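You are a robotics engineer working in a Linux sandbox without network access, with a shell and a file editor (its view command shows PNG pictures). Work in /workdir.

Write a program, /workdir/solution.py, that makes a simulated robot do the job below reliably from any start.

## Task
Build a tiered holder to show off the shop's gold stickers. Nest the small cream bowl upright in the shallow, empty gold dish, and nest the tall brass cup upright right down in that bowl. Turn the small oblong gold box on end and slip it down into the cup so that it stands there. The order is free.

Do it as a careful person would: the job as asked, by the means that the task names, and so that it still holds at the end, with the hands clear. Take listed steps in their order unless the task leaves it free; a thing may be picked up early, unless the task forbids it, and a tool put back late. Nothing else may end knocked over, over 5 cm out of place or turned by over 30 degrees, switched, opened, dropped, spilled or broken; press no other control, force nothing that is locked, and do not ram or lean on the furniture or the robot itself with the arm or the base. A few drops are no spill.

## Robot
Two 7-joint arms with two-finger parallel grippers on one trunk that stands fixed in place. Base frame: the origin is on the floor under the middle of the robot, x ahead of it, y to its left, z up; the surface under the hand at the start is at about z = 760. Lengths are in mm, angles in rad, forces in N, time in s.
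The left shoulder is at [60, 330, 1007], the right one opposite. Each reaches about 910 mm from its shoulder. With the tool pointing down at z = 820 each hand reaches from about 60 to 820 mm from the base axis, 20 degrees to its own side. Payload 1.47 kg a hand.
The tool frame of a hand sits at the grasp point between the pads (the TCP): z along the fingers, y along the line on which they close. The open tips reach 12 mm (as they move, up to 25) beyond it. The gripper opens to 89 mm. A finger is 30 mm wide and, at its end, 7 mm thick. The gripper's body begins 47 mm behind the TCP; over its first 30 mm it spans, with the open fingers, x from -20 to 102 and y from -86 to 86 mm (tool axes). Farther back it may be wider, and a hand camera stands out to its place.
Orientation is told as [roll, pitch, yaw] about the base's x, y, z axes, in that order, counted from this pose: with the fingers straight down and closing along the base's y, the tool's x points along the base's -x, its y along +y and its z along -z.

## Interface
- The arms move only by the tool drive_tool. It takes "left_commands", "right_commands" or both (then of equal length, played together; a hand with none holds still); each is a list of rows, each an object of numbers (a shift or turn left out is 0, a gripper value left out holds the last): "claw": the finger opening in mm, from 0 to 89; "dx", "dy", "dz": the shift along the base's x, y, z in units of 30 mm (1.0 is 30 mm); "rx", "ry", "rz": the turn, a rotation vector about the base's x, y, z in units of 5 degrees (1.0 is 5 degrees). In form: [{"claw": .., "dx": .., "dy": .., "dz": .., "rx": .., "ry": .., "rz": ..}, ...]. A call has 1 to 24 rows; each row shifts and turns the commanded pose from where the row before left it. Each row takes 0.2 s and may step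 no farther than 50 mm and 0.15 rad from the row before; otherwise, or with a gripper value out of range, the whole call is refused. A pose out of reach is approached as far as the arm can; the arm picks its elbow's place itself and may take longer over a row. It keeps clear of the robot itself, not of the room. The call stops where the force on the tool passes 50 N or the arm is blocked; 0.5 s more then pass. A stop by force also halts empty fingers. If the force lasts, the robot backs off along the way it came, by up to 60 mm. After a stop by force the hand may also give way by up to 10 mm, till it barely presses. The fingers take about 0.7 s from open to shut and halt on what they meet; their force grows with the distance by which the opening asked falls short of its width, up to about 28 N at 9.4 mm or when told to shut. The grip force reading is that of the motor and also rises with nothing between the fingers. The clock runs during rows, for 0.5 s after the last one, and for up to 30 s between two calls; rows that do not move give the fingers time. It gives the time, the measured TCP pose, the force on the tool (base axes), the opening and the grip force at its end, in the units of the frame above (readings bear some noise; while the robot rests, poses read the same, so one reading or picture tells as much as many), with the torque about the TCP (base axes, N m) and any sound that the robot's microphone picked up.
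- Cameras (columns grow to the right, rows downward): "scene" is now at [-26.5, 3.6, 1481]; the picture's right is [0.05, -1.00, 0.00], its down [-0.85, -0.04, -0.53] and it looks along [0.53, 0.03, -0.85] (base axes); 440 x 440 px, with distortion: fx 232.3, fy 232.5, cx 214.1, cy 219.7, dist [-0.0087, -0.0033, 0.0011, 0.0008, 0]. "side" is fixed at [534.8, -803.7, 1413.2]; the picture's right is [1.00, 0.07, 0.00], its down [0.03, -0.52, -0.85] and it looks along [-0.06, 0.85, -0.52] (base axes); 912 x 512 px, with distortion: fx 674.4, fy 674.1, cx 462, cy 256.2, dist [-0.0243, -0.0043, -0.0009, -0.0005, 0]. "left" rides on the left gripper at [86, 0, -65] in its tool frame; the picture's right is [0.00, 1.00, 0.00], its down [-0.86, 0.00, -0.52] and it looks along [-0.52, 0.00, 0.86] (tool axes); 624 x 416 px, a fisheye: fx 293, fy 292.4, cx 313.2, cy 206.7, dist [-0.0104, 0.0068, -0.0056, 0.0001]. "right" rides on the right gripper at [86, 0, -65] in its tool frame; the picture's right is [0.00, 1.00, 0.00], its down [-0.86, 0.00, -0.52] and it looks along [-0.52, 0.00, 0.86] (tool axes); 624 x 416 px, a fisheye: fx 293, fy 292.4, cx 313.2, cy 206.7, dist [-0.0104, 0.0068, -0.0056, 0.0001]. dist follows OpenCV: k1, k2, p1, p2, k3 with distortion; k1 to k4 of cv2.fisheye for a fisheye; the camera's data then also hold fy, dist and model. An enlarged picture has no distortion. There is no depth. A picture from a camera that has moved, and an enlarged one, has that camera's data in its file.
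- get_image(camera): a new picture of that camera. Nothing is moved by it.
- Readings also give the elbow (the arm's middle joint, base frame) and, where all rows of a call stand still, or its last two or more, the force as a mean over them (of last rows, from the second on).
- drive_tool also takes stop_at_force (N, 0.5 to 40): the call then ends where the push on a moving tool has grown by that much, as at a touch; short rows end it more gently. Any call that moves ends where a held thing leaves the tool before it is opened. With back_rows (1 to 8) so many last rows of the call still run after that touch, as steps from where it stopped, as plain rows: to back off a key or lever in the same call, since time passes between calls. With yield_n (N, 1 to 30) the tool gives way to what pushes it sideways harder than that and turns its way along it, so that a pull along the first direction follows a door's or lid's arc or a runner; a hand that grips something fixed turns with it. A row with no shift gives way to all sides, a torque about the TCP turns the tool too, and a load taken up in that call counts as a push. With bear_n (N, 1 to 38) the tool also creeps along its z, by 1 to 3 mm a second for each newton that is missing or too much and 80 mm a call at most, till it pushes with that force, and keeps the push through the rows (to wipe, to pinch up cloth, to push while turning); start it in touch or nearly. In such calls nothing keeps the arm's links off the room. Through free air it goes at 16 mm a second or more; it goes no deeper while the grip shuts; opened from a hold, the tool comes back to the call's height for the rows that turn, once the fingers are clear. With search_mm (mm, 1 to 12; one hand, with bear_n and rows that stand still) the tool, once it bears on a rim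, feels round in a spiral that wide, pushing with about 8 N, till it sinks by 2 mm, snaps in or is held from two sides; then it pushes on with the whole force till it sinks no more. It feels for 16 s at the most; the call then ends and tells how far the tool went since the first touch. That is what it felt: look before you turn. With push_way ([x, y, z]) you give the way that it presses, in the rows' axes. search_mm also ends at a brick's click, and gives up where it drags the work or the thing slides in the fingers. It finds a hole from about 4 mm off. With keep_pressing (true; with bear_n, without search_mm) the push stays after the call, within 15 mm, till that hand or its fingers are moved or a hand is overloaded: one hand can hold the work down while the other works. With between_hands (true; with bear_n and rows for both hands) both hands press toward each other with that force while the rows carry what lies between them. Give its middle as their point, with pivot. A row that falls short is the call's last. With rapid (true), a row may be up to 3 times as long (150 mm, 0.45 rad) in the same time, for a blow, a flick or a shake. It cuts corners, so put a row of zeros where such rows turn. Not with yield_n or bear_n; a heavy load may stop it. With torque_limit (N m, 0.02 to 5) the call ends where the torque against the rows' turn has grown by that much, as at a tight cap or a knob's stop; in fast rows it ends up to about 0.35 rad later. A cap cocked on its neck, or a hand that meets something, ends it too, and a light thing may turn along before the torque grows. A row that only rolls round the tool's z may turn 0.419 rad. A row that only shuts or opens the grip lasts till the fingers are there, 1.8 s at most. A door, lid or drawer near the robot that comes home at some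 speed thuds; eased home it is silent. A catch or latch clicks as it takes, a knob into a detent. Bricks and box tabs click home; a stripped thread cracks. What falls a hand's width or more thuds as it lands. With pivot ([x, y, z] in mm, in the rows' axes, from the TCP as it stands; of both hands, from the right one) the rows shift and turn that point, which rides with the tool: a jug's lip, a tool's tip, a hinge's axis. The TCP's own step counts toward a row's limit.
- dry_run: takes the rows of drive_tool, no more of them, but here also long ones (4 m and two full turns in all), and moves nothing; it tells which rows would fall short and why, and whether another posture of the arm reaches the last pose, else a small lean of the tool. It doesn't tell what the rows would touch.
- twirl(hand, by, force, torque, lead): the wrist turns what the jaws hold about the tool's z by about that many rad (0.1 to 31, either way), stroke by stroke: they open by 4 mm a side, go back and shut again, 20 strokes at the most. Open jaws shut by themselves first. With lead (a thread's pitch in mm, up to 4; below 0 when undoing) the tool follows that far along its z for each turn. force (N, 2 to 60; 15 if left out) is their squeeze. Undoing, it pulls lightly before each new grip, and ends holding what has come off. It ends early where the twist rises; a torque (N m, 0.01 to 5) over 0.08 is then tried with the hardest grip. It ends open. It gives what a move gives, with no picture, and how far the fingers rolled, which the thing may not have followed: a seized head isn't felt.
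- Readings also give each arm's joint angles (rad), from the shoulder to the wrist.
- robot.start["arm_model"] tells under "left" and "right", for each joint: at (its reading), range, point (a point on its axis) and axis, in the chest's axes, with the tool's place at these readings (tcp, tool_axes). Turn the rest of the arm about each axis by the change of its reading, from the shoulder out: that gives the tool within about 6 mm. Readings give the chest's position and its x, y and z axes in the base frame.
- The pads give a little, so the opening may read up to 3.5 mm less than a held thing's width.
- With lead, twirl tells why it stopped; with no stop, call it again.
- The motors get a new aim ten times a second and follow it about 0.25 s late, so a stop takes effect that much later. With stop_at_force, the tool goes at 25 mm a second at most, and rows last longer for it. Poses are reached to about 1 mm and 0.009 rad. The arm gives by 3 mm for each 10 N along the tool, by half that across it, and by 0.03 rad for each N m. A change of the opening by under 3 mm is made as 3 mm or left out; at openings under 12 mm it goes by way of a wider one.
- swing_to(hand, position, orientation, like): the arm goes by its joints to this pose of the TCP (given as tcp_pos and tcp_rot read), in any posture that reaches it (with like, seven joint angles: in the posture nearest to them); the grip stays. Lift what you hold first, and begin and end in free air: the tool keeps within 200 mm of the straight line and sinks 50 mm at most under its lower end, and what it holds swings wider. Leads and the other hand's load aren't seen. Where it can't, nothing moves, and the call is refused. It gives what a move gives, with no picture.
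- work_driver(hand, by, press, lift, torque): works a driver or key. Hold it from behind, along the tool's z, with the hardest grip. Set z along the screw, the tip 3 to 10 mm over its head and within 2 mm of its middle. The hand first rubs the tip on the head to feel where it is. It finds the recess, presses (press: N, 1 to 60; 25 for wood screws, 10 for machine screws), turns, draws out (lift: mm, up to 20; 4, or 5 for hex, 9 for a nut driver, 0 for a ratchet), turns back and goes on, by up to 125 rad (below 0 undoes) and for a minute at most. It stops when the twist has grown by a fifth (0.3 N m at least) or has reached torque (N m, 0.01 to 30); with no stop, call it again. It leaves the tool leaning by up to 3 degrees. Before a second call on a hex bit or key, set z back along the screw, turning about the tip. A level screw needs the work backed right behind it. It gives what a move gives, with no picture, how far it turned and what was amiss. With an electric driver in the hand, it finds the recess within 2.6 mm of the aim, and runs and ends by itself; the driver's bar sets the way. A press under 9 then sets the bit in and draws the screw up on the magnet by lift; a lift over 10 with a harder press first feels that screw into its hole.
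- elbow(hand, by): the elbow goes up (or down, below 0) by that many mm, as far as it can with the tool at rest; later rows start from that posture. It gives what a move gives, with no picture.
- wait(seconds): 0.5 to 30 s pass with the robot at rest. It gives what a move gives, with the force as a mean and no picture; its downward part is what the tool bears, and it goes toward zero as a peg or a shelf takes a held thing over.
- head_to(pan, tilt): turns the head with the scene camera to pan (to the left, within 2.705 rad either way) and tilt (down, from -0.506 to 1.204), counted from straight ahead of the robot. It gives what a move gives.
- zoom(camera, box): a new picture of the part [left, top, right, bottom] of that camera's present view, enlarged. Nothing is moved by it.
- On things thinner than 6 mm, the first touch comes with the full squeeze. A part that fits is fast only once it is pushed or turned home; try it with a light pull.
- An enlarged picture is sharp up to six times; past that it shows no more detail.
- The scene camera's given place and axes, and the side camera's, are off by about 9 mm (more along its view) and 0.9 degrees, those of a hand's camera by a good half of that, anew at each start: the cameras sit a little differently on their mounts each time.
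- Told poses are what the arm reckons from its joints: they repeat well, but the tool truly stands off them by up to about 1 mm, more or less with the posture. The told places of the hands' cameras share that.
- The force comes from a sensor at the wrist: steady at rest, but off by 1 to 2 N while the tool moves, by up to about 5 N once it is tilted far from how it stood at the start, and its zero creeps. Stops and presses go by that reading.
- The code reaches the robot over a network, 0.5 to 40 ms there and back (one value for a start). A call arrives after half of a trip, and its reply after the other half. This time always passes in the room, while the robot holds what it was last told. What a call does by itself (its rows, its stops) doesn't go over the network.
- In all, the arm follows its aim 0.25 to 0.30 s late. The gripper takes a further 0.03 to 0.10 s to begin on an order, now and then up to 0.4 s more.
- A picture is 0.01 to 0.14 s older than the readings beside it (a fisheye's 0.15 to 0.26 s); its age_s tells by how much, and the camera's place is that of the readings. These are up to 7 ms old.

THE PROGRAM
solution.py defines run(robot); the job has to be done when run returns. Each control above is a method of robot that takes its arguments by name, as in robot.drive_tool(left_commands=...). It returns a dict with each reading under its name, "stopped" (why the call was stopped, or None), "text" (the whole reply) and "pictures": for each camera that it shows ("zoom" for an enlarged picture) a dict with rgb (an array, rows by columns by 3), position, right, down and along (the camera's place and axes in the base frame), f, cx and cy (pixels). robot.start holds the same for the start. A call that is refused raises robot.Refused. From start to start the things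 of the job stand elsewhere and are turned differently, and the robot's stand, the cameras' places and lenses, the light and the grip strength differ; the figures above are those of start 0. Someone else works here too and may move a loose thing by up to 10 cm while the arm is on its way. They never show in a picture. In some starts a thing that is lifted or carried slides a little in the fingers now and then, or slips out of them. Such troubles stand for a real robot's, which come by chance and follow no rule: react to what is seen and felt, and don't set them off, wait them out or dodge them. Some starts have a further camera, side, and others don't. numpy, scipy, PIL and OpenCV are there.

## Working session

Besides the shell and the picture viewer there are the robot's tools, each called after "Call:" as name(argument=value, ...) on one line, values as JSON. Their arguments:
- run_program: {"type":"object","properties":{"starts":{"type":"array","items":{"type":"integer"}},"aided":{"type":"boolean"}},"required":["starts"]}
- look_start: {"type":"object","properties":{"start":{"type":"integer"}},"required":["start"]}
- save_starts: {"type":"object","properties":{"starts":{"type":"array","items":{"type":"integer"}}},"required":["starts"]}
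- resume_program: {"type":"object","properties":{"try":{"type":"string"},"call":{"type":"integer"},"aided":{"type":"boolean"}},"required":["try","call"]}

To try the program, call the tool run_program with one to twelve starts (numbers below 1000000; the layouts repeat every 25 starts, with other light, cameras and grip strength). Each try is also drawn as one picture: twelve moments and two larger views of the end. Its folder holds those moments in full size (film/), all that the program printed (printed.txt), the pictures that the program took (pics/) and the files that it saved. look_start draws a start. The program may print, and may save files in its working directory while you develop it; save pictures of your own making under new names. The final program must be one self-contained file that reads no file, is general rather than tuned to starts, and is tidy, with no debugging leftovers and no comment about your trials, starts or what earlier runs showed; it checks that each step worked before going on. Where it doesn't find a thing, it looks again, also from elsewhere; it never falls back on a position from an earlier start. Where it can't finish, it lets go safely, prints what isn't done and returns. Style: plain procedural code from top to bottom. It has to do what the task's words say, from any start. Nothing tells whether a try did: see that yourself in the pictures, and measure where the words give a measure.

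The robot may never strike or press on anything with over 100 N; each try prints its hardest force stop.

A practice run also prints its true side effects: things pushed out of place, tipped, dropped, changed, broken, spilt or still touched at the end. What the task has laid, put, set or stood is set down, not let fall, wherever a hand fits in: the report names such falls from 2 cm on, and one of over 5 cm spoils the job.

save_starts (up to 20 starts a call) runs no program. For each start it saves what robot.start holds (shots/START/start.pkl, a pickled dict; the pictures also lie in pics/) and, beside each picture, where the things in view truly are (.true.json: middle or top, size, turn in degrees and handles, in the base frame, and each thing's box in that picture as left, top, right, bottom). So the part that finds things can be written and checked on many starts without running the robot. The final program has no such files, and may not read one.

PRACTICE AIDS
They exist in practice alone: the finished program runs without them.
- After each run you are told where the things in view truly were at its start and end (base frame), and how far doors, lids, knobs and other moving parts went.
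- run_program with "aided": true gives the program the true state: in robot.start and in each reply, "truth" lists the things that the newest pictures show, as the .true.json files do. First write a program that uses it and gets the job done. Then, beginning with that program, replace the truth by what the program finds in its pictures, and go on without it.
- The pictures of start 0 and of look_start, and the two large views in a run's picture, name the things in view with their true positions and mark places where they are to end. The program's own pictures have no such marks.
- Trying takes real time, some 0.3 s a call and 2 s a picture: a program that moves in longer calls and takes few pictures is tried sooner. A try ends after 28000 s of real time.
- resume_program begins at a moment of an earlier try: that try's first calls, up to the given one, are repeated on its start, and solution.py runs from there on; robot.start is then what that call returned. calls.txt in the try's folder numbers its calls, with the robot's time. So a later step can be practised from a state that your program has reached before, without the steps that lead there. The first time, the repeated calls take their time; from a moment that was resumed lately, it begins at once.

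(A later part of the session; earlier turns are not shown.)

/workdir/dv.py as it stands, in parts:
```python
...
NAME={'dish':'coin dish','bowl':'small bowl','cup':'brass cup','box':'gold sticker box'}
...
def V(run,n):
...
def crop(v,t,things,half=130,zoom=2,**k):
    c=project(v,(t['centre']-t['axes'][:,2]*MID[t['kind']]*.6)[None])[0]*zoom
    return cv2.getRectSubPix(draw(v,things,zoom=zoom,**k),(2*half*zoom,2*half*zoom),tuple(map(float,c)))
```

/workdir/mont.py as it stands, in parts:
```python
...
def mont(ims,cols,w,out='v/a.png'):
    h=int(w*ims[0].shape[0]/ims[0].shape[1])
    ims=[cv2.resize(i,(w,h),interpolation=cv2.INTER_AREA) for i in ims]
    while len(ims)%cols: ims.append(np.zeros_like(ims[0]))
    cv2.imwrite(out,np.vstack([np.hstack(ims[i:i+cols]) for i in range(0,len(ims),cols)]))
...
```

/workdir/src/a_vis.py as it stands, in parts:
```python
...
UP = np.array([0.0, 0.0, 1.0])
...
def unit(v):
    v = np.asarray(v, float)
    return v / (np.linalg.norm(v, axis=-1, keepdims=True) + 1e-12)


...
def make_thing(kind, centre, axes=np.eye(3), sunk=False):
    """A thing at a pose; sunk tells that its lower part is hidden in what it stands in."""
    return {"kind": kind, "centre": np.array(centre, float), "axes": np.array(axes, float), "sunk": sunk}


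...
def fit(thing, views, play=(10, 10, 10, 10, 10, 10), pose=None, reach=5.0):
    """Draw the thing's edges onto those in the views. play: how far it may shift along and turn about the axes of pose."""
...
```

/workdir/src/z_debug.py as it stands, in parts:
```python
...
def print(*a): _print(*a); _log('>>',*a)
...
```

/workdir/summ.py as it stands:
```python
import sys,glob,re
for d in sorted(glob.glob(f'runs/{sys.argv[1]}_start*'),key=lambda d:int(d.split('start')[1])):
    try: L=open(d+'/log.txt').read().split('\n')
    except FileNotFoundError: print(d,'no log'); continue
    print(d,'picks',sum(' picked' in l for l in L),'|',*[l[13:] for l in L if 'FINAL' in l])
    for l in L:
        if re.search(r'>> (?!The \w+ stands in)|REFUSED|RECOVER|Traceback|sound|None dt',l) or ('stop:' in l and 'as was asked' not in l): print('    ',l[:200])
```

Call:
run_program(starts=[112,200,201,202,203,204,205,206,207,208,209,210], aided=true)

```text
start 112: the program ran to its end; ended at 282 s after 186 calls; force stops 0; side effects: none; picture: runs/011_start112/film.png
truly, at the start (base frame, mm): small bowl middle [246.0, -73.0, 784.0], turned -67.0 degrees; coin dish top [394.0, 21.0, 762.0], turned -94.0 degrees; brass cup middle [387.0, 252.0, 810.0], turned 114.0 degrees; bead bowl top [246.0, -73.0, 765.0], turned -67.0 degrees; gold sticker box middle [817.0, 33.0, 775.0], turned -92.0 degrees; brass cup top [387.0, 252.0, 764.0], turned 114.0 degrees; sticker pack middle [538.0, 205.0, 821.0], turned -90.0 degrees; sticker pack middle [496.0, 195.0, 817.0], turned -90.0 degrees; sticker pack middle [524.0, 200.0, 819.0], turned -90.0 degrees; wooden rubber stamp middle [490.0, -150.0, 799.0], turned -90.0 degrees; sticker pack middle [552.0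, 213.0, 817.0], turned -90.0 degrees; coin dish middle [394.0, 21.0, 769.0], turned -94.0 degrees; sticker pack middle [566.0, 198.0, 817.0], turned -90.0 degrees; sticker pack middle [582.0, 182.0, 825.0], turned -90.0 degrees; sticker pack middle [595.0, 195.0, 819.0], turned -90.0 degrees; kraft card middle [500.0, -20.0, 760.0], turned -93.0 degrees
truly, at the end (base frame, mm): small bowl middle [393.0, 20.0, 788.0], turned -66.0 degrees; coin dish top [394.0, 21.0, 762.0], turned -94.0 degrees; brass cup middle [393.0, 20.0, 831.0], turned 119.0 degrees; bead bowl top [393.0, 20.0, 769.0], turned -66.0 degrees; gold sticker box middle [392.0, 21.0, 835.0], turned -92.0 degrees; brass cup top [393.0, 20.0, 785.0], turned 119.0 degrees; wrapping cloth middle [339.0, -631.0, 760.0], its own corners [[183.0, -472.0, 761.0], [181.0, -775.0, 761.0], [485.0, -783.0, 761.0], [487.0, -481.0, 761.0]], 100% lying open; polishing block middle [400.0, 800.0, 786.0], turned -90.0 degrees; box lid middle [265.0, 885.0, 857.0], turned -87.0 degrees; eraser middle [485.0, 725.0, 766.0], turned -20.0 degrees; postal scale tare button middle [529.0, -705.0, 779.0], slid to -0.0 (shut 0.0, open 2.0); backing card middle [540.0, -410.0, 761.0], turned -92.0 degrees; gift box middle [265.0, 885.0, 808.0], turned -87.0 degrees; card drawer middle [380.0, 683.0, 659.0], slid to 0.0 (shut 0.0, open 300.0)
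truly, parts that move: wrapping drawer slides from 0 (shut) to 300 (open) mm: 0 at the start, 0 to 0 on the way, 0 at the end; postal scale tare button slides from 0 (shut) to 2 (open) mm: -0 at the start, -0 to -0 on the way, -0 at the end; tape drawer slides from 0 (shut) to 300 (open) mm: 0 at the start, 0 to 0 on the way, 0 at the end; card drawer slides from 0 (shut) to 300 (open) mm: 0 at the start, 0 to 0 on the way, 0 at the end
The bowl stands in the dish.
The cup stands in the bowl.
The box stands in the cup.

start 200: the program ran to its end; ended at 286 s after 187 calls; force stops 0; side effects: none; picture: runs/011_start200/film.png
truly, at the start (base frame, mm): small bowl middle [226.0, -188.0, 784.0], turned -86.0 degrees; coin dish top [379.0, 45.0, 762.0], turned 32.0 degrees; brass cup middle [283.0, 260.0, 810.0], turned -125.0 degrees; bead bowl top [226.0, -188.0, 765.0], turned -86.0 degrees; gold sticker box middle [817.0, -17.0, 775.0], turned -92.0 degrees; brass cup top [283.0, 260.0, 764.0], turned -125.0 degrees; wooden rubber stamp middle [490.0, -200.0, 799.0], turned -90.0 degrees; kraft card middle [500.0, -70.0, 760.0], turned -93.0 degrees; coin dish middle [379.0, 45.0, 769.0], turned 32.0 degrees; sticker pack middle [496.0, 145.0, 817.0], turned -90.0 degrees; ink pad middle [540.0, -330.0, 768.0], turned -90.0 degrees; greeting card box middle [699.0, -148.0, 793.0], turned -90.0 degrees; greeting card box middle [683.0, -29.0, 793.0], turned -90.0 degrees; sticker pack middle [524.0, 150.0, 819.0], turned -90.0 degrees; sticker pack middle [538.0, 155.0, 821.0], turned -90.0 degrees; sticker pack middle [582.0, 132.0, 825.0], turned -90.0 degrees
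truly, at the end (base frame, mm): small bowl middle [379.0, 47.0, 788.0], turned -87.0 degrees; coin dish top [379.0, 45.0, 762.0], turned 32.0 degrees; brass cup middle [379.0, 48.0, 831.0], turned -124.0 degrees; bead bowl top [379.0, 47.0, 769.0], turned -87.0 degrees; gold sticker box middle [378.0, 49.0, 835.0], turned -72.0 degrees; brass cup top [380.0, 47.0, 785.0], turned -124.0 degrees; wrapping cloth middle [339.0, -681.0, 760.0], its own corners [[183.0, -522.0, 761.0], [181.0, -825.0, 761.0], [485.0, -833.0, 761.0], [487.0, -531.0, 761.0]], 100% lying open; box lid middle [265.0, 835.0, 857.0], turned -87.0 degrees; polishing block middle [400.0, 750.0, 786.0], turned -90.0 degrees; eraser middle [485.0, 675.0, 766.0], turned -20.0 degrees; gift box middle [265.0, 835.0, 808.0], turned -87.0 degrees; backing card middle [540.0, -460.0, 761.0], turned -92.0 degrees; card drawer middle [380.0, 633.0, 659.0], slid to 0.0 (shut 0.0, open 300.0); polish tin lid middle [400.0, 845.0, 783.0], turned -90.0 degrees; postal scale tare button middle [529.0, -755.0, 779.0], slid to -0.0 (shut 0.0, open 2.0); ink pad middle [540.0, -330.0, 768.0], turned -90.0 degrees
truly, parts that move: wrapping drawer slides from 0 (shut) to 300 (open) mm: 0 at the start, 0 to 0 on the way, 0 at the end; postal scale tare button slides from 0 (shut) to 2 (open) mm: -0 at the start, -0 to -0 on the way, -0 at the end; tape drawer slides from 0 (shut) to 300 (open) mm: 0 at the start, 0 to 0 on the way, 0 at the end; card drawer slides from 0 (shut) to 300 (open) mm: 0 at the start, 0 to 0 on the way, 0 at the end
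The bowl stands in the dish.
The cup stands in the bowl.
The box stands in the cup.

start 201: the program ran to its end; ended at 319 s after 211 calls; force stops 0; side effects: none; picture: runs/011_start201/film.png
truly, at the start (base frame, mm): small bowl middle [233.0, -161.0, 784.0], turned -96.0 degrees; coin dish top [356.0, 44.0, 762.0], turned 150.0 degrees; brass cup middle [323.0, 244.0, 810.0], turned 85.0 degrees; bead bowl top [233.0, -161.0, 765.0], turned -96.0 degrees; gold sticker box middle [817.0, -17.0, 775.0], turned -92.0 degrees; brass cup top [323.0, 244.0, 764.0], turned 85.0 degrees; sticker pack middle [496.0, 145.0, 817.0], turned -90.0 degrees; sticker pack middle [524.0, 150.0, 819.0], turned -90.0 degrees; sticker pack middle [538.0, 155.0, 821.0], turned -90.0 degrees; sticker pack middle [552.0, 163.0, 817.0], turned -90.0 degrees; wooden rubber stamp middle [490.0, -200.0, 799.0], turned -90.0 degrees; sticker pack middle [566.0, 148.0, 817.0], turned -90.0 degrees; sticker pack middle [582.0, 132.0, 825.0], turned -90.0 degrees; sticker pack middle [595.0, 145.0, 819.0], turned -90.0 degrees; sticker pack middle [609.0, 134.0, 822.0], turned -90.0 degrees; kraft card middle [500.0, -70.0, 760.0], turned -93.0 degrees
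truly, at the end (base frame, mm): small bowl middle [357.0, 44.0, 788.0], turned -98.0 degrees; coin dish top [356.0, 44.0, 762.0], turned 150.0 degrees; brass cup middle [357.0, 44.0, 831.0], turned 84.0 degrees; bead bowl top [357.0, 44.0, 769.0], turned -98.0 degrees; gold sticker box middle [359.0, 47.0, 835.0], turned -72.0 degrees; brass cup top [357.0, 43.0, 785.0], turned 84.0 degrees; wrapping cloth middle [339.0, -681.0, 760.0], its own corners [[183.0, -522.0, 761.0], [181.0, -825.0, 761.0], [485.0, -833.0, 761.0], [487.0, -531.0, 761.0]], 100% lying open; box lid middle [265.0, 835.0, 857.0], turned -87.0 degrees; polishing block middle [400.0, 750.0, 786.0], turned -90.0 degrees; eraser middle [485.0, 675.0, 766.0], turned -20.0 degrees; gift box middle [265.0, 835.0, 808.0], turned -87.0 degrees; backing card middle [540.0, -460.0, 761.0], turned -92.0 degrees; polish tin lid middle [400.0, 845.0, 783.0], turned -90.0 degrees; postal scale tare button middle [529.0, -755.0, 779.0], slid to -0.0 (shut 0.0, open 2.0); ink pad middle [540.0, -330.0, 768.0], turned -90.0 degrees; beeswax polish tin middle [400.0, 845.0, 773.0], turned -90.0 degrees
truly, parts that move: wrapping drawer slides from 0 (shut) to 300 (open) mm: 0 at the start, 0 to 0 on the way, 0 at the end; postal scale tare button slides from 0 (shut) to 2 (open) mm: -0 at the start, -0 to -0 on the way, -0 at the end; tape drawer slides from 0 (shut) to 300 (open) mm: 0 at the start, 0 to 0 on the way, 0 at the end
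While working on the cup: the hand met something on its way to the cup
The bowl stands in the dish.
The cup stands in the bowl.
The box stands in the cup.

start 202: the program ran to its end; ended at 289 s after 209 calls; force stops 0; side effects: none; picture: runs/011_start202/film.png
truly, at the start (base frame, mm): small bowl middle [346.0, -238.0, 784.0], turned -174.0 degrees; coin dish top [367.0, -19.0, 762.0], turned 43.0 degrees; brass cup middle [398.0, 196.0, 810.0], turned -119.0 degrees; bead bowl top [346.0, -238.0, 765.0], turned -174.0 degrees; gold sticker box middle [817.0, 33.0, 775.0], turned -92.0 degrees; brass cup top [398.0, 196.0, 764.0], turned -119.0 degrees; wooden rubber stamp middle [490.0, -150.0, 799.0], turned -90.0 degrees; ink pad middle [540.0, -280.0, 768.0], turned -90.0 degrees; sticker pack middle [496.0, 195.0, 817.0], turned -90.0 degrees; sticker pack middle [524.0, 200.0, 819.0], turned -90.0 degrees; sticker pack middle [538.0, 205.0, 821.0], turned -90.0 degrees; sticker pack middle [552.0, 213.0, 817.0], turned -90.0 degrees; sticker pack middle [582.0, 182.0, 825.0], turned -90.0 degrees; coin dish middle [367.0, -19.0, 769.0], turned 43.0 degrees; sticker pack middle [566.0, 198.0, 817.0], turned -90.0 degrees; sticker pack middle [595.0, 195.0, 819.0], turned -90.0 degrees
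truly, at the end (base frame, mm): small bowl middle [369.0, -19.0, 788.0], turned -170.0 degrees; coin dish top [367.0, -19.0, 762.0], turned 43.0 degrees; brass cup middle [369.0, -19.0, 831.0], turned -116.0 degrees; bead bowl top [369.0, -19.0, 769.0], turned -170.0 degrees; gold sticker box middle [370.0, -15.0, 835.0], turned -112.0 degrees; brass cup top [369.0, -20.0, 785.0], turned -116.0 degrees; wrapping cloth middle [339.0, -631.0, 760.0], its own corners [[183.0, -472.0, 761.0], [181.0, -775.0, 761.0], [485.0, -783.0, 761.0], [487.0, -481.0, 761.0]], 100% lying open; polishing block middle [400.0, 800.0, 786.0], turned -90.0 degrees; box lid middle [265.0, 885.0, 857.0], turned -87.0 degrees; eraser middle [485.0, 725.0, 766.0], turned -20.0 degrees; postal scale tare button middle [529.0, -705.0, 779.0], slid to -0.0 (shut 0.0, open 2.0); backing card middle [540.0, -410.0, 761.0], turned -92.0 degrees; gift box middle [265.0, 885.0, 808.0], turned -87.0 degrees; card drawer middle [380.0, 683.0, 659.0], slid to 0.0 (shut 0.0, open 300.0)
truly, parts that move: stamp frame slides from 0 (shut) to 14 (open) mm: -0 at the start, -0 to -0 on the way, -0 at the end; wrapping drawer slides from 0 (shut) to 300 (open) mm: 0 at the start, 0 to 0 on the way, 0 at the end; postal scale tare button slides from 0 (shut) to 2 (open) mm: -0 at the start, -0 to -0 on the way, -0 at the end; card drawer slides from 0 (shut) to 300 (open) mm: 0 at the start, 0 to 0 on the way, 0 at the end; tape drawer slides from 0 (shut) to 300 (open) mm: 0 at the start, 0 to 0 on the way, 0 at the end
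While working on the bowl: the bowl is no longer where it was
The bowl stands in the dish.
The cup stands in the bowl.
The box stands in the cup.

start 203: the program ran to its end; ended at 274 s after 187 calls; force stops 0; side effects: none; picture: runs/011_start203/film.png
truly, at the start (base frame, mm): small bowl middle [290.0, -234.0, 784.0], turned -164.0 degrees; coin dish top [356.0, -3.0, 762.0], turned 154.0 degrees; brass cup middle [322.0, 244.0, 810.0], turned -34.0 degrees; bead bowl top [290.0, -234.0, 765.0], turned -164.0 degrees; gold sticker box middle [817.0, 33.0, 775.0], turned -92.0 degrees; brass cup top [322.0, 244.0, 764.0], turned -34.0 degrees; wooden rubber stamp middle [490.0, -150.0, 799.0], turned -90.0 degrees; ink pad middle [540.0, -280.0, 768.0], turned -90.0 degrees; coin dish middle [356.0, -3.0, 769.0], turned 154.0 degrees; kraft card middle [500.0, -20.0, 760.0], turned -93.0 degrees; sticker pack middle [496.0, 195.0, 817.0], turned -90.0 degrees; sticker pack middle [524.0, 200.0, 819.0], turned -90.0 degrees; sticker pack middle [538.0, 205.0, 821.0], turned -90.0 degrees; backing card middle [540.0, -410.0, 761.0], turned -92.0 degrees; sticker pack middle [552.0, 213.0, 817.0], turned -90.0 degrees; sticker pack middle [566.0, 198.0, 817.0], turned -90.0 degrees
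truly, at the end (base frame, mm): small bowl middle [356.0, -4.0, 788.0], turned -164.0 degrees; coin dish top [356.0, -3.0, 762.0], turned 154.0 degrees; brass cup middle [356.0, -4.0, 831.0], turned -37.0 degrees; bead bowl top [356.0, -4.0, 769.0], turned -164.0 degrees; gold sticker box middle [355.0, -2.0, 835.0], turned -132.0 degrees; brass cup top [356.0, -4.0, 785.0], turned -37.0 degrees; wrapping cloth middle [339.0, -631.0, 760.0], its own corners [[183.0, -472.0, 761.0], [181.0, -775.0, 761.0], [485.0, -783.0, 761.0], [487.0, -481.0, 761.0]], 100% lying open; polishing block middle [400.0, 800.0, 786.0], turned -90.0 degrees; box lid middle [265.0, 885.0, 857.0], turned -87.0 degrees; eraser middle [485.0, 725.0, 766.0], turned -20.0 degrees; postal scale tare button middle [529.0, -705.0, 779.0], slid to -0.0 (shut 0.0, open 2.0); backing card middle [540.0, -410.0, 761.0], turned -92.0 degrees; gift box middle [265.0, 885.0, 808.0], turned -87.0 degrees; card drawer middle [380.0, 683.0, 659.0], slid to 0.0 (shut 0.0, open 300.0)
truly, parts that move: stamp frame slides from 0 (shut) to 14 (open) mm: -0 at the start, -0 to -0 on the way, -0 at the end; wrapping drawer slides from 0 (shut) to 300 (open) mm: 0 at the start, 0 to 0 on the way, 0 at the end; postal scale tare button slides from 0 (shut) to 2 (open) mm: -0 at the start, -0 to -0 on the way, -0 at the end; card drawer slides from 0 (shut) to 300 (open) mm: 0 at the start, 0 to 0 on the way, 0 at the end; tape drawer slides from 0 (shut) to 300 (open) mm: 0 at the start, 0 to 0 on the way, 0 at the end
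The bowl stands in the dish.
The cup stands in the bowl.
The box stands in the cup.

start 204: the program ran to its end; ended at 293 s after 193 calls; force stops 0; side effects: none; picture: runs/011_start204/film.png
truly, at the start (base frame, mm): small bowl middle [298.0, -125.0, 784.0], turned 119.0 degrees; coin dish top [242.0, 107.0, 762.0], turned -16.0 degrees; brass cup middle [409.0, 211.0, 810.0], turned 173.0 degrees; bead bowl top [298.0, -125.0, 765.0], turned 119.0 degrees; gold sticker box middle [817.0, 83.0, 775.0], turned -92.0 degrees; brass cup top [409.0, 211.0, 764.0], turned 173.0 degrees; wooden rubber stamp middle [490.0, -100.0, 799.0], turned -90.0 degrees; sticker pack middle [496.0, 245.0, 817.0], turned -90.0 degrees; sticker pack middle [524.0, 250.0, 819.0], turned -90.0 degrees; sticker pack middle [538.0, 255.0, 821.0], turned -90.0 degrees; ink pad middle [540.0, -230.0, 768.0], turned -90.0 degrees; sticker pack middle [552.0, 263.0, 817.0], turned -90.0 degrees; sticker pack middle [566.0, 248.0, 817.0], turned -90.0 degrees; sticker pack middle [582.0, 232.0, 825.0], turned -90.0 degrees; sticker pack middle [595.0, 245.0, 819.0], turned -90.0 degrees; kraft card middle [500.0, 30.0, 760.0], turned -93.0 degrees
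truly, at the end (base frame, mm): small bowl middle [242.0, 109.0, 788.0], turned 118.0 degrees; coin dish top [242.0, 107.0, 762.0], turned -16.0 degrees; brass cup middle [242.0, 109.0, 831.0], turned 174.0 degrees; bead bowl top [242.0, 109.0, 769.0], turned 118.0 degrees; gold sticker box middle [241.0, 110.0, 835.0], turned -93.0 degrees; brass cup top [243.0, 109.0, 785.0], turned 174.0 degrees; wrapping cloth middle [339.0, -581.0, 760.0], its own corners [[183.0, -422.0, 761.0], [181.0, -725.0, 761.0], [485.0, -733.0, 761.0], [487.0, -431.0, 761.0]], 100% lying open; postal scale tare button middle [529.0, -655.0, 779.0], slid to -0.0 (shut 0.0, open 2.0); eraser middle [485.0, 775.0, 766.0], turned -20.0 degrees; backing card middle [540.0, -360.0, 761.0], turned -92.0 degrees; polishing block middle [400.0, 850.0, 786.0], turned -90.0 degrees; sticker pack middle [496.0, 245.0, 817.0], turned -90.0 degrees; box lid middle [265.0, 935.0, 857.0], turned -87.0 degrees; postal scale middle [615.0, -600.0, 769.0], turned -90.0 degrees
truly, parts that move: stamp frame slides from 0 (shut) to 14 (open) mm: -0 at the start, -0 to -0 on the way, -0 at the end; wrapping drawer slides from 0 (shut) to 300 (open) mm: 0 at the start, 0 to 0 on the way, 0 at the end; postal scale tare button slides from 0 (shut) to 2 (open) mm: -0 at the start, -0 to -0 on the way, -0 at the end; tape drawer slides from 0 (shut) to 300 (open) mm: 0 at the start, 0 to 0 on the way, 0 at the end
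The bowl stands in the dish.
The cup stands in the bowl.
The box stands in the cup.

start 205: the program ran to its end; ended at 284 s after 188 calls; force stops 0; side effects: none; picture: runs/011_start205/film.png
truly, at the start (base frame, mm): small bowl middle [327.0, -181.0, 784.0], turned 76.0 degrees; coin dish top [380.0, -8.0, 762.0], turned -171.0 degrees; brass cup middle [416.0, 275.0, 810.0], turned -17.0 degrees; bead bowl top [327.0, -181.0, 765.0], turned 76.0 degrees; gold sticker box middle [817.0, 83.0, 775.0], turned -92.0 degrees; brass cup top [416.0, 275.0, 764.0], turned -17.0 degrees; wooden rubber stamp middle [490.0, -100.0, 799.0], turned -90.0 degrees; ink pad middle [540.0, -230.0, 768.0], turned -90.0 degrees; coin dish middle [380.0, -8.0, 769.0], turned -171.0 degrees; sticker pack middle [496.0, 245.0, 817.0], turned -90.0 degrees; sticker pack middle [524.0, 250.0, 819.0], turned -90.0 degrees; sticker pack middle [538.0, 255.0, 821.0], turned -90.0 degrees; kraft card middle [500.0, 30.0, 760.0], turned -93.0 degrees; sticker pack middle [552.0, 263.0, 817.0], turned -90.0 degrees; backing card middle [540.0, -360.0, 761.0], turned -92.0 degrees; sticker pack middle [566.0, 248.0, 817.0], turned -90.0 degrees
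truly, at the end (base frame, mm): small bowl middle [381.0, -7.0, 788.0], turned 96.0 degrees; coin dish top [380.0, -8.0, 762.0], turned -171.0 degrees; brass cup middle [381.0, -7.0, 831.0], turned -15.0 degrees; bead bowl top [381.0, -7.0, 769.0], turned 96.0 degrees; gold sticker box middle [380.0, -5.0, 835.0], turned -91.0 degrees; brass cup top [381.0, -8.0, 785.0], turned -15.0 degrees; wrapping cloth middle [339.0, -581.0, 760.0], its own corners [[183.0, -422.0, 761.0], [181.0, -725.0, 761.0], [485.0, -733.0, 761.0], [487.0, -431.0, 761.0]], 100% lying open; postal scale tare button middle [529.0, -655.0, 779.0], slid to -0.0 (shut 0.0, open 2.0); eraser middle [485.0, 775.0, 766.0], turned -20.0 degrees; backing card middle [540.0, -360.0, 761.0], turned -92.0 degrees; sticker pack middle [496.0, 245.0, 817.0], turned -90.0 degrees; postal scale middle [615.0, -600.0, 769.0], turned -90.0 degrees
truly, parts that move: stamp frame slides from 0 (shut) to 14 (open) mm: -0 at the start, -0 to -0 on the way, -0 at the end; wrapping drawer slides from 0 (shut) to 300 (open) mm: 0 at the start, 0 to 0 on the way, 0 at the end; postal scale tare button slides from 0 (shut) to 2 (open) mm: -0 at the start, -0 to -0 on the way, -0 at the end; tape drawer slides from 0 (shut) to 300 (open) mm: 0 at the start, 0 to 0 on the way, 0 at the end
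The bowl stands in the dish.
The cup stands in the bowl.
The box stands in the cup.

start 206: the program ran to its end; ended at 282 s after 190 calls; force stops 0; side effects: none; picture: runs/011_start206/film.png
truly, at the start (base frame, mm): small bowl middle [307.0, -253.0, 784.0], turned 72.0 degrees; coin dish top [339.0, 16.0, 762.0], turned -6.0 degrees; brass cup middle [266.0, 180.0, 810.0], turned 75.0 degrees; bead bowl top [307.0, -253.0, 765.0], turned 72.0 degrees; gold sticker box middle [817.0, 33.0, 775.0], turned -92.0 degrees; brass cup top [266.0, 180.0, 764.0], turned 75.0 degrees; sticker pack middle [496.0, 195.0, 817.0], turned -90.0 degrees; sticker pack middle [524.0, 200.0, 819.0], turned -90.0 degrees; sticker pack middle [538.0, 205.0, 821.0], turned -90.0 degrees; sticker pack middle [552.0, 213.0, 817.0], turned -90.0 degrees; sticker pack middle [582.0, 182.0, 825.0], turned -90.0 degrees; sticker pack middle [566.0, 198.0, 817.0], turned -90.0 degrees; sticker pack middle [595.0, 195.0, 819.0], turned -90.0 degrees; sticker pack middle [609.0, 184.0, 822.0], turned -90.0 degrees; clear tray middle [552.0, 198.0, 785.0], turned -90.0 degrees; wooden rubber stamp middle [490.0, -150.0, 799.0], turned -90.0 degrees
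truly, at the end (base frame, mm): small bowl middle [340.0, 16.0, 788.0], turned 71.0 degrees; coin dish top [339.0, 16.0, 762.0], turned -6.0 degrees; brass cup middle [340.0, 16.0, 831.0], turned 74.0 degrees; bead bowl top [340.0, 16.0, 769.0], turned 71.0 degrees; gold sticker box middle [340.0, 20.0, 835.0], turned -92.0 degrees; brass cup top [340.0, 15.0, 785.0], turned 74.0 degrees; wrapping cloth middle [339.0, -631.0, 760.0], its own corners [[183.0, -472.0, 761.0], [181.0, -775.0, 761.0], [485.0, -783.0, 761.0], [487.0, -481.0, 761.0]], 100% lying open; polishing block middle [400.0, 800.0, 786.0], turned -90.0 degrees; box lid middle [265.0, 885.0, 857.0], turned -87.0 degrees; eraser middle [485.0, 725.0, 766.0], turned -20.0 degrees; postal scale tare button middle [529.0, -705.0, 779.0], slid to -0.0 (shut 0.0, open 2.0); backing card middle [540.0, -410.0, 761.0], turned -92.0 degrees; gift box middle [265.0, 885.0, 808.0], turned -87.0 degrees; card drawer middle [380.0, 683.0, 659.0], slid to 0.0 (shut 0.0, open 300.0)
truly, parts that move: stamp frame slides from 0 (shut) to 14 (open) mm: -0 at the start, -0 to -0 on the way, -0 at the end; wrapping drawer slides from 0 (shut) to 300 (open) mm: 0 at the start, 0 to 0 on the way, 0 at the end; postal scale tare button slides from 0 (shut) to 2 (open) mm: -0 at the start, -0 to -0 on the way, -0 at the end; card drawer slides from 0 (shut) to 300 (open) mm: 0 at the start, 0 to 0 on the way, 0 at the end; tape drawer slides from 0 (shut) to 300 (open) mm: 0 at the start, 0 to 0 on the way, 0 at the end
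The bowl stands in the dish.
The cup stands in the bowl.
The box stands in the cup.

start 207: the program ran to its end; ended at 288 s after 190 calls; force stops 0; side effects: none; picture: runs/011_start207/film.png
truly, at the start (base frame, mm): small bowl middle [338.0, -186.0, 784.0], turned 175.0 degrees; coin dish top [334.0, 10.0, 762.0], turned 5.0 degrees; brass cup middle [245.0, 211.0, 810.0], turned 85.0 degrees; bead bowl top [338.0, -186.0, 765.0], turned 175.0 degrees; gold sticker box middle [817.0, 33.0, 775.0], turned -92.0 degrees; brass cup top [245.0, 211.0, 764.0], turned 85.0 degrees; sticker pack middle [496.0, 195.0, 817.0], turned -90.0 degrees; sticker pack middle [524.0, 200.0, 819.0], turned -90.0 degrees; sticker pack middle [538.0, 205.0, 821.0], turned -90.0 degrees; sticker pack middle [552.0, 213.0, 817.0], turned -90.0 degrees; sticker pack middle [566.0, 198.0, 817.0], turned -90.0 degrees; sticker pack middle [582.0, 182.0, 825.0], turned -90.0 degrees; sticker pack middle [595.0, 195.0, 819.0], turned -90.0 degrees; sticker pack middle [609.0, 184.0, 822.0], turned -90.0 degrees; clear tray middle [552.0, 198.0, 785.0], turned -90.0 degrees; wooden rubber stamp middle [490.0, -150.0, 799.0], turned -90.0 degrees
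truly, at the end (base frame, mm): small bowl middle [337.0, 11.0, 788.0], turned 133.0 degrees; coin dish top [334.0, 10.0, 762.0], turned 5.0 degrees; brass cup middle [337.0, 11.0, 831.0], turned 87.0 degrees; bead bowl top [337.0, 11.0, 769.0], turned 133.0 degrees; gold sticker box middle [335.0, 12.0, 835.0], turned -92.0 degrees; brass cup top [337.0, 10.0, 785.0], turned 87.0 degrees; wrapping cloth middle [339.0, -631.0, 760.0], its own corners [[183.0, -472.0, 761.0], [181.0, -775.0, 761.0], [485.0, -783.0, 761.0], [487.0, -481.0, 761.0]], 100% lying open; polishing block middle [400.0, 800.0, 786.0], turned -90.0 degrees; box lid middle [265.0, 885.0, 857.0], turned -87.0 degrees; eraser middle [485.0, 725.0, 766.0], turned -20.0 degrees; postal scale tare button middle [529.0, -705.0, 779.0], slid to -0.0 (shut 0.0, open 2.0); backing card middle [540.0, -410.0, 761.0], turned -92.0 degrees; gift box middle [265.0, 885.0, 808.0], turned -87.0 degrees; card drawer middle [380.0, 683.0, 659.0], slid to 0.0 (shut 0.0, open 300.0)
truly, parts that move: stamp frame slides from 0 (shut) to 14 (open) mm: -0 at the start, -0 to -0 on the way, -0 at the end; wrapping drawer slides from 0 (shut) to 300 (open) mm: 0 at the start, 0 to 0 on the way, 0 at the end; postal scale tare button slides from 0 (shut) to 2 (open) mm: -0 at the start, -0 to -0 on the way, -0 at the end; card drawer slides from 0 (shut) to 300 (open) mm: 0 at the start, 0 to 0 on the way, 0 at the end; tape drawer slides from 0 (shut) to 300 (open) mm: 0 at the start, 0 to 0 on the way, 0 at the end
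The bowl stands in the dish.
The cup stands in the bowl.
The box stands in the cup.

start 208: the program ran to its end; ended at 312 s after 215 calls; force stops 0; side effects: none; picture: runs/011_start208/film.png
truly, at the start (base frame, mm): small bowl middle [235.0, -218.0, 784.0], turned -79.0 degrees; coin dish top [338.0, -1.0, 762.0], turned -45.0 degrees; brass cup middle [401.0, 221.0, 810.0], turned -145.0 degrees; bead bowl top [235.0, -218.0, 765.0], turned -79.0 degrees; gold sticker box middle [817.0, 33.0, 775.0], turned -92.0 degrees; brass cup top [401.0, 221.0, 764.0], turned -145.0 degrees; wooden rubber stamp middle [490.0, -150.0, 799.0], turned -90.0 degrees; sticker pack middle [496.0, 195.0, 817.0], turned -90.0 degrees; sticker pack middle [524.0, 200.0, 819.0], turned -90.0 degrees; sticker pack middle [538.0, 205.0, 821.0], turned -90.0 degrees; sticker pack middle [552.0, 213.0, 817.0], turned -90.0 degrees; sticker pack middle [566.0, 198.0, 817.0], turned -90.0 degrees; sticker pack middle [582.0, 182.0, 825.0], turned -90.0 degrees; ink pad middle [540.0, -280.0, 768.0], turned -90.0 degrees; sticker pack middle [595.0, 195.0, 819.0], turned -90.0 degrees; sticker pack middle [609.0, 184.0, 822.0], turned -90.0 degrees
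truly, at the end (base frame, mm): small bowl middle [338.0, -2.0, 788.0], turned -77.0 degrees; coin dish top [338.0, -1.0, 762.0], turned -45.0 degrees; brass cup middle [338.0, -1.0, 831.0], turned -146.0 degrees; bead bowl top [338.0, -2.0, 769.0], turned -77.0 degrees; gold sticker box middle [337.0, -1.0, 835.0], turned -91.0 degrees; brass cup top [339.0, -2.0, 785.0], turned -146.0 degrees; wrapping cloth middle [339.0, -631.0, 760.0], its own corners [[183.0, -472.0, 761.0], [181.0, -775.0, 761.0], [485.0, -783.0, 761.0], [487.0, -481.0, 761.0]], 100% lying open; polishing block middle [400.0, 800.0, 786.0], turned -90.0 degrees; box lid middle [265.0, 885.0, 857.0], turned -87.0 degrees; eraser middle [485.0, 725.0, 766.0], turned -20.0 degrees; postal scale tare button middle [529.0, -705.0, 779.0], slid to -0.0 (shut 0.0, open 2.0); backing card middle [540.0, -410.0, 761.0], turned -92.0 degrees; gift box middle [265.0, 885.0, 808.0], turned -87.0 degrees; card drawer middle [380.0, 683.0, 659.0], slid to 0.0 (shut 0.0, open 300.0)
truly, parts that move: stamp frame slides from 0 (shut) to 14 (open) mm: -0 at the start, -0 to -0 on the way, -0 at the end; wrapping drawer slides from 0 (shut) to 300 (open) mm: 0 at the start, 0 to 0 on the way, 0 at the end; postal scale tare button slides from 0 (shut) to 2 (open) mm: -0 at the start, -0 to -0 on the way, -0 at the end; tape drawer slides from 0 (shut) to 300 (open) mm: 0 at the start, 0 to 0 on the way, 0 at the end; card drawer slides from 0 (shut) to 300 (open) mm: 0 at the start, 0 to 0 on the way, 0 at the end
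While working on the bowl: the bowl is no longer where it was
The bowl stands in the dish.
The cup stands in the bowl.
The box stands in the cup.

start 209: the program ran to its end; ended at 276 s after 186 calls; force stops 0; side effects: none; picture: runs/011_start209/film.png
truly, at the start (base frame, mm): small bowl middle [299.0, -252.0, 784.0], turned -76.0 degrees; coin dish top [261.0, -8.0, 762.0], turned -119.0 degrees; brass cup middle [338.0, 199.0, 810.0], turned 40.0 degrees; bead bowl top [299.0, -252.0, 765.0], turned -76.0 degrees; gold sticker box middle [817.0, -17.0, 775.0], turned -92.0 degrees; brass cup top [338.0, 199.0, 764.0], turned 40.0 degrees; wooden rubber stamp middle [490.0, -200.0, 799.0], turned -90.0 degrees; sticker pack middle [496.0, 145.0, 817.0], turned -90.0 degrees; sticker pack middle [524.0, 150.0, 819.0], turned -90.0 degrees; sticker pack middle [538.0, 155.0, 821.0], turned -90.0 degrees; ink pad middle [540.0, -330.0, 768.0], turned -90.0 degrees; kraft card middle [500.0, -70.0, 760.0], turned -93.0 degrees; sticker pack middle [552.0, 163.0, 817.0], turned -90.0 degrees; sticker pack middle [566.0, 148.0, 817.0], turned -90.0 degrees; sticker pack middle [582.0, 132.0, 825.0], turned -90.0 degrees; sticker pack middle [595.0, 145.0, 819.0], turned -90.0 degrees
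truly, at the end (base frame, mm): small bowl middle [262.0, -6.0, 788.0], turned -78.0 degrees; coin dish top [261.0, -8.0, 762.0], turned -119.0 degrees; brass cup middle [262.0, -6.0, 831.0], turned 46.0 degrees; bead bowl top [262.0, -6.0, 769.0], turned -78.0 degrees; gold sticker box middle [259.0, -8.0, 835.0], turned -74.0 degrees; brass cup top [263.0, -7.0, 785.0], turned 46.0 degrees; wrapping cloth middle [339.0, -681.0, 760.0], its own corners [[183.0, -522.0, 761.0], [181.0, -825.0, 761.0], [485.0, -833.0, 761.0], [487.0, -531.0, 761.0]], 100% lying open; box lid middle [265.0, 835.0, 857.0], turned -87.0 degrees; polishing block middle [400.0, 750.0, 786.0], turned -90.0 degrees; eraser middle [485.0, 675.0, 766.0], turned -20.0 degrees; gift box middle [265.0, 835.0, 808.0], turned -87.0 degrees; backing card middle [540.0, -460.0, 761.0], turned -92.0 degrees; polish tin lid middle [400.0, 845.0, 783.0], turned -90.0 degrees; postal scale tare button middle [529.0, -755.0, 779.0], slid to -0.0 (shut 0.0, open 2.0); ink pad middle [540.0, -330.0, 768.0], turned -90.0 degrees; beeswax polish tin middle [400.0, 845.0, 773.0], turned -90.0 degrees
truly, parts that move: wrapping drawer slides from 0 (shut) to 300 (open) mm: 0 at the start, 0 to 0 on the way, 0 at the end; postal scale tare button slides from 0 (shut) to 2 (open) mm: -0 at the start, -0 to -0 on the way, -0 at the end; tape drawer slides from 0 (shut) to 300 (open) mm: 0 at the start, 0 to 0 on the way, 0 at the end
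The bowl stands in the dish.
The cup stands in the bowl.
The box stands in the cup.

start 210: the program ran to its end; ended at 273 s after 186 calls; force stops 0; side effects: none; picture: runs/011_start210/film.png
truly, at the start (base frame, mm): small bowl middle [356.0, -242.0, 784.0], turned -170.0 degrees; coin dish top [280.0, -50.0, 762.0], turned 118.0 degrees; brass cup middle [299.0, 152.0, 810.0], turned -173.0 degrees; bead bowl top [356.0, -242.0, 765.0], turned -170.0 degrees; gold sticker box middle [817.0, 33.0, 775.0], turned -92.0 degrees; brass cup top [299.0, 152.0, 764.0], turned -173.0 degrees; sticker pack middle [496.0, 195.0, 817.0], turned -90.0 degrees; sticker pack middle [524.0, 200.0, 819.0], turned -90.0 degrees; sticker pack middle [538.0, 205.0, 821.0], turned -90.0 degrees; sticker pack middle [552.0, 213.0, 817.0], turned -90.0 degrees; sticker pack middle [566.0, 198.0, 817.0], turned -90.0 degrees; sticker pack middle [582.0, 182.0, 825.0], turned -90.0 degrees; sticker pack middle [595.0, 195.0, 819.0], turned -90.0 degrees; wooden rubber stamp middle [490.0, -150.0, 799.0], turned -90.0 degrees; sticker pack middle [609.0, 184.0, 822.0], turned -90.0 degrees; clear tray middle [552.0, 198.0, 785.0], turned -90.0 degrees
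truly, at the end (base frame, mm): small bowl middle [281.0, -50.0, 788.0], turned -171.0 degrees; coin dish top [280.0, -50.0, 762.0], turned 118.0 degrees; brass cup middle [281.0, -50.0, 831.0], turned -173.0 degrees; bead bowl top [281.0, -50.0, 769.0], turned -171.0 degrees; gold sticker box middle [279.0, -48.0, 835.0], turned -53.0 degrees; brass cup top [282.0, -51.0, 785.0], turned -173.0 degrees; wrapping cloth middle [339.0, -631.0, 760.0], its own corners [[183.0, -472.0, 761.0], [181.0, -775.0, 761.0], [485.0, -783.0, 761.0], [487.0, -481.0, 761.0]], 100% lying open; polishing block middle [400.0, 800.0, 786.0], turned -90.0 degrees; box lid middle [265.0, 885.0, 857.0], turned -87.0 degrees; eraser middle [485.0, 725.0, 766.0], turned -20.0 degrees; postal scale tare button middle [529.0, -705.0, 779.0], slid to -0.0 (shut 0.0, open 2.0); backing card middle [540.0, -410.0, 761.0], turned -92.0 degrees; gift box middle [265.0, 885.0, 808.0], turned -87.0 degrees; card drawer middle [380.0, 683.0, 659.0], slid to 0.0 (shut 0.0, open 300.0)
truly, parts that move: wrapping drawer slides from 0 (shut) to 300 (open) mm: 0 at the start, 0 to 0 on the way, 0 at the end; postal scale tare button slides from 0 (shut) to 2 (open) mm: -0 at the start, -0 to -0 on the way, -0 at the end; tape drawer slides from 0 (shut) to 300 (open) mm: 0 at the start, 0 to 0 on the way, 0 at the end; card drawer slides from 0 (shut) to 300 (open) mm: 0 at the start, 0 to 0 on the way, 0 at the end
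The bowl stands in the dish.
The cup stands in the bowl.
The box stands in the cup.
```

```bash
cd /workdir && python summ.py 011 | cut -c1-260; grep -B6 -A4 "met something" runs/011_start201/log.txt | cut -c1-200; grep -h held runs/011*/log.txt | awk '{print $4, $0}' | sed -E 's/^(\w+) .*lean ([0-9.]+) sup ([0-9.]+).*err (\[.*\]) true tilt ([0-9A-Za-z]+).*/\1 \2 \3 \4 \5/' | sort | paste - - -
```

```text
runs/011_start112 picks 4 | {'dish': ([394.0, 21.0, 769.0], 0), 'bowl': ([393.0, 20.0, 788.0], 0), 'cup': ([393.0, 20.0, 831.0], 1), 'box': ([392.0, 21.0, 835.0], 89)}
runs/011_start200 picks 4 | {'dish': ([379.0, 45.0, 769.0], 0), 'bowl': ([379.0, 47.0, 788.0], 0), 'cup': ([379.0, 48.0, 831.0], 2), 'box': ([378.0, 49.0, 835.0], 88)}
runs/011_start201 picks 4 | {'dish': ([356.0, 44.0, 769.0], 0), 'bowl': ([357.0, 44.0, 788.0], 0), 'cup': ([357.0, 44.0, 831.0], 2), 'box': ([359.0, 47.0, 835.0], 91)}
      154.3 >> While working on the cup: the hand met something on its way to the cup
      154.3 RECOVER left [360.9 231.4 885.2] [250.3  -0.2   0.2] w 30.0 q [ 0.3 -0.4  0.   2.7  0.   0.9  1.5]
runs/011_start202 picks 4 | {'dish': ([367.0, -19.0, 769.0], 0), 'bowl': ([369.0, -19.0, 788.0], 0), 'cup': ([369.0, -19.0, 831.0], 2), 'box': ([370.0, -15.0, 835.0], 89)}
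       97.7 >> While working on the bowl: the bowl is no longer where it was
       97.7 RECOVER right [ 376.6 -186.6  872.2] [329.9  -0.1 -12.1] w 29.6 q [ 0.5 -0.1 -0.   2.5 -0.1  1.  -2. ]
runs/011_start203 picks 4 | {'dish': ([356.0, -3.0, 769.0], 0), 'bowl': ([356.0, -4.0, 788.0], 0), 'cup': ([356.0, -4.0, 831.0], 1), 'box': ([355.0, -2.0, 835.0], 89)}
runs/011_start204 picks 4 | {'dish': ([242.0, 107.0, 769.0], 0), 'bowl': ([242.0, 109.0, 788.0], 0), 'cup': ([242.0, 109.0, 831.0], 1), 'box': ([241.0, 110.0, 835.0], 89)}
runs/011_start205 picks 4 | {'dish': ([380.0, -8.0, 769.0], 0), 'bowl': ([381.0, -7.0, 788.0], 0), 'cup': ([381.0, -7.0, 831.0], 1), 'box': ([380.0, -5.0, 835.0], 90)}
runs/011_start206 picks 4 | {'dish': ([339.0, 16.0, 769.0], 0), 'bowl': ([340.0, 16.0, 788.0], 0), 'cup': ([340.0, 16.0, 831.0], 1), 'box': ([340.0, 20.0, 835.0], 90)}
runs/011_start207 picks 4 | {'dish': ([334.0, 10.0, 769.0], 0), 'bowl': ([337.0, 11.0, 788.0], 0), 'cup': ([337.0, 11.0, 831.0], 1), 'box': ([335.0, 12.0, 835.0], 89)}
runs/011_start208 picks 4 | {'dish': ([338.0, -1.0, 769.0], 0), 'bowl': ([338.0, -2.0, 788.0], 0), 'cup': ([338.0, -1.0, 831.0], 1), 'box': ([337.0, -1.0, 835.0], 89)}
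      103.1 >> While working on the bowl: the bowl is no longer where it was
      103.1 RECOVER right [ 282.1 -179.4  873. ] [309.9  -0.2 -12.1] w 29.7 q [ 0.6 -0.4  0.   2.7 -0.   1.1 -1.6]
runs/011_start209 picks 4 | {'dish': ([261.0, -8.0, 769.0], 0), 'bowl': ([262.0, -6.0, 788.0], 0), 'cup': ([262.0, -6.0, 831.0], 2), 'box': ([259.0, -8.0, 835.0], 88)}
runs/011_start210 picks 4 | {'dish': ([280.0, -50.0, 769.0], 0), 'bowl': ([281.0, -50.0, 788.0], 0), 'cup': ([281.0, -50.0, 831.0], 2), 'box': ([279.0, -48.0, 835.0], 90)}
 116.1 let go right [383.3  91.6 818.8] [149.7  -0.2  11.8] w 6.4 q [ 0.9  0.5  0.1  1.7 -0.1  1.1  1.5] foot [356.3  44.8 764.6] F [-0.5, 0.0, -1.4]
 127.8 recognise [21, 22] bowl [357.9  43.9 813.6] lean 1.9 sup 1.00 shown 0.98 | err [ 0.3 -0.6  1.9] true tilt 0 z [764.0, 813.0] dt 0.48
 127.8 examined bowl ['bowl'] dish [358.7  42.3 778.6] s0.28 bowl [357.9  43.9 813.6] s0.63 cup [324.2 245.7 860.2] s0.41 box [816.4 -17.3 775.9] s0.55
 139.9 recognise [23, 24] cup [324.1 245.3 859.8] lean 0.9 sup 0.87 shown 1.00 | err [ 1.   2.1 -0.2] true tilt 0 z [760.0, 860.0] dt 0.56
 139.9 examined cup ['bowl'] dish [358.7  42.3 778.6] s0.28 bowl [357.9  43.9 813.6] s0.63 cup [324.1 245.3 859.8] s0.55 box [816.4 -17.3 775.9] s0.55
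 152.8   stop: stopped in row 2 (left hand): the force on the tool changed by as much as was asked; the c
 154.3 >> While working on the cup: the hand met something on its way to the cup
 154.3 RECOVER left [360.9 231.4 885.2] [250.3  -0.2   0.2] w 30.0 q [ 0.3 -0.4  0.   2.7  0.   0.9  1.5]
 163.3 recognise [26, 27] cup [374.3 204.2 859.6] lean 0.6 sup 0.97 shown 1.00 | err [ 0.6  1.7 -0.4] true tilt 0 z [760.0, 860.0] dt 0.61
 172.2 recognise [28, 29] cup [375.3 203.9 860.5] lean 1.2 sup 0.94 shown 1.00 | err [0.7 1.7 0.5] true tilt 0 z [760.0, 860.0] dt 0.67
 172.2 examined cup ['bowl'] dish [358.7  42.3 778.6] s0.28 bowl [357.9  43.9 813.6] s0.63 cup [375.3 203.9 860.5] s0.55 box [816.4 -17.3 775.9] s0.55
bowl 0.2 0.87 [ 1.1 -0.5  0.1] 0	bowl 0.3 1.00 [-0.9  0.7  1.7] 0	bowl 0.4 1.00 [-0.  -0.2  2. ] 1
bowl 0.5 0.98 [-0.5  0.3 -0.4] 1	bowl 0.5 0.98 [-1.8  0.6  0.9] 1	bowl 0.5 1.00 [ 0.6 -1.   1.7] 0
bowl 0.6 1.00 [ 0.2 -0.1  0.2] 1	bowl 0.6 1.00 [-0.2 -0.4  0.6] 0	bowl 1.0 0.88 [-0.9  0.   0.1] 0
bowl 1.0 0.98 [-0.  -0.1 -0.5] 0	bowl 1.1 1.00 [ 1.3 -0.3  2.6] 1	bowl 1.5 1.00 [ 1.  -0.9 -1.2] 1
box 0.1 1.00 [ 0.2 -0.  -0.2] 90	box 0.4 0.92 [-1.1 -1.5 -1.5] 90	box 0.4 0.98 [-2.   1.  -1.6] 90
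box 0.5 0.89 [ 0.7 -0.2  0.3] 90	box 0.6 0.86 [-0.4 -2.8 -2.1] 90	box 0.6 1.00 [-0.2 -2.7 -1.7] 89
box 0.7 0.92 [-6.8  0.2  3.1] 90	box 0.7 0.94 [-2.1  0.9 -1.3] 90	box 0.7 0.98 [-0.5  2.4 -1.2] 89
box 0.7 1.00 [-0.5  1.6 -1.9] 90	box 0.8 0.77 [-0.6  1.7  0.1] 91	box 0.8 0.98 [-0.8  0.1  0.2] 86
box 0.9 0.94 [-6.4 -0.2  2.7] 90	box 0.9 1.00 [ 1.1 -2.  -1.2] 90	box 1.0 0.84 [-1.6  0.  -0.4] 85
box 1.0 0.97 [-0.1  2.2 -1.7] 91	box 1.5 0.86 [-6.1 -0.7  3.7] 90	box 2.4 0.96 [-0.3  0.7  1.2] 90
box 2.7 1.00 [-1.8  0.5 -0.1] 90	box 3.6 0.87 [-1.8 -0.3  0.3] 90	box 3.9 0.94 [-1.  -0.1 -0.9] 90
box 4.0 0.90 [-1.3 -0.  -0.2] 90	box 4.0 0.98 [-2.3 -1.7 -0.3] 90	box 4.7 0.88 [-1.9 -2.3  0.2] 90
box 4.9 0.92 [-1.5 -1.3  0.4] 90	box 5.0 0.98 [-0.9 -0.2  0.3] 91	box 5.2 0.96 [-1.6  0.1  0. ] 90
box 6.0 0.94 [-1.1 -0.7  0.2] 91	box 6.2 0.85 [-0.1 -1.9 -1.4] 90	box 7.0 0.93 [-0.7 -0.2  8.4] 90
cup 0.0 0.86 [0.5 0.8 1. ] 0	cup 0.2 0.93 [-0.8  0.8  0.3] 0	cup 0.2 0.96 [-1.8 -1.5 -0.7] 0
cup 0.3 0.93 [-0.7 -1.7 -0.5] 0	cup 0.3 0.96 [-0.8  0.4  0.4] 0	cup 0.3 0.98 [-0.7  0.6 -1. ] 0
cup 0.4 0.93 [-0.1 -1.  -0.7] 0	cup 0.5 0.98 [-0.5 -0.6  0.4] 1	cup 0.6 0.95 [ 0.3 -0.6 -1.3] 0
cup 0.6 0.95 [-1.5  0.4 -0.2] 0	cup 0.7 0.77 [0.8 1.5 1. ] 1	cup 0.7 0.94 [-0.7  0.2 -0. ] 0
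```

```bash
cd /workdir && cat > t21.py <<'E'
from dv import *
ims=[]
for d in sorted(glob.glob('runs/011_*'))[:12]:
    run=d[5:]
    for l in open(d+'/log.txt'):
        m=re.search(r'held (\d+) box .*lean ([\d.]+)',l)
        if not m: continue
        v=V(run,int(m[1])); T=v['T'][NAME['box']]
        a=v['pose'][1]; slanted=a[2,2]>-0.9
        y=unit(a[:,1]*[1,1,0]); x=np.cross(y,UP)
        axes=np.column_stack([y,-x,UP]) if slanted else np.column_stack([x,y,UP])
        t=make_thing('box',T['centre'],axes)
        if (slanted and float(m[2])>3.8 or not slanted and len(ims)%3==2) and len(ims)<6:
            print(run,l[:120].strip(),T.get('tilt'))
            g=fit(t,[v],(3,.3,3,.5,4,.2),v['pose'])
            ims.append(crop(v,t,[t,g],half=130,zoom=2,gamma=0.6))
mont(ims,3,520)
E
python t21.py
```

```text
011_start112 216.2 held 32 box [237.5 199.7 823.4] lean 4.9 sup 0.92 shown 0.56 | err [-1.5 -1.3  0.4] true tilt 90 z [773.0, 873.0] 90
011_start200 230.8 held 32 box [295.7 259.3 822.7] lean 4.0 sup 0.98 shown 0.57 | err [-2.3 -1.7 -0.3] true tilt 90 z [773.0, 873.0] 90
011_start200 264.2 held 36 box [375.   49.  943.4] lean 0.4 sup 0.98 shown 0.80 | err [-2.   1.  -1.6] true tilt 90 z [895.0, 995.0] 90
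011_start205 227.0 held 32 box [266.7 201.  823.8] lean 4.0 sup 0.90 shown 0.57 | err [-1.3 -0.  -0.2] true tilt 90 z [774.0, 874.0] 90
011_start207 223.0 held 32 box [264.4 230.1 824. ] lean 5.2 sup 0.96 shown 0.57 | err [-1.6  0.1  0. ] true tilt 90 z [774.0, 874.0] 90
011_start207 263.2 held 37 box [337.1   9.  938.8] lean 0.9 sup 1.00 shown 0.38 | err [ 1.1 -2.  -1.2] true tilt 90 z [889.0, 990.0] 90
```

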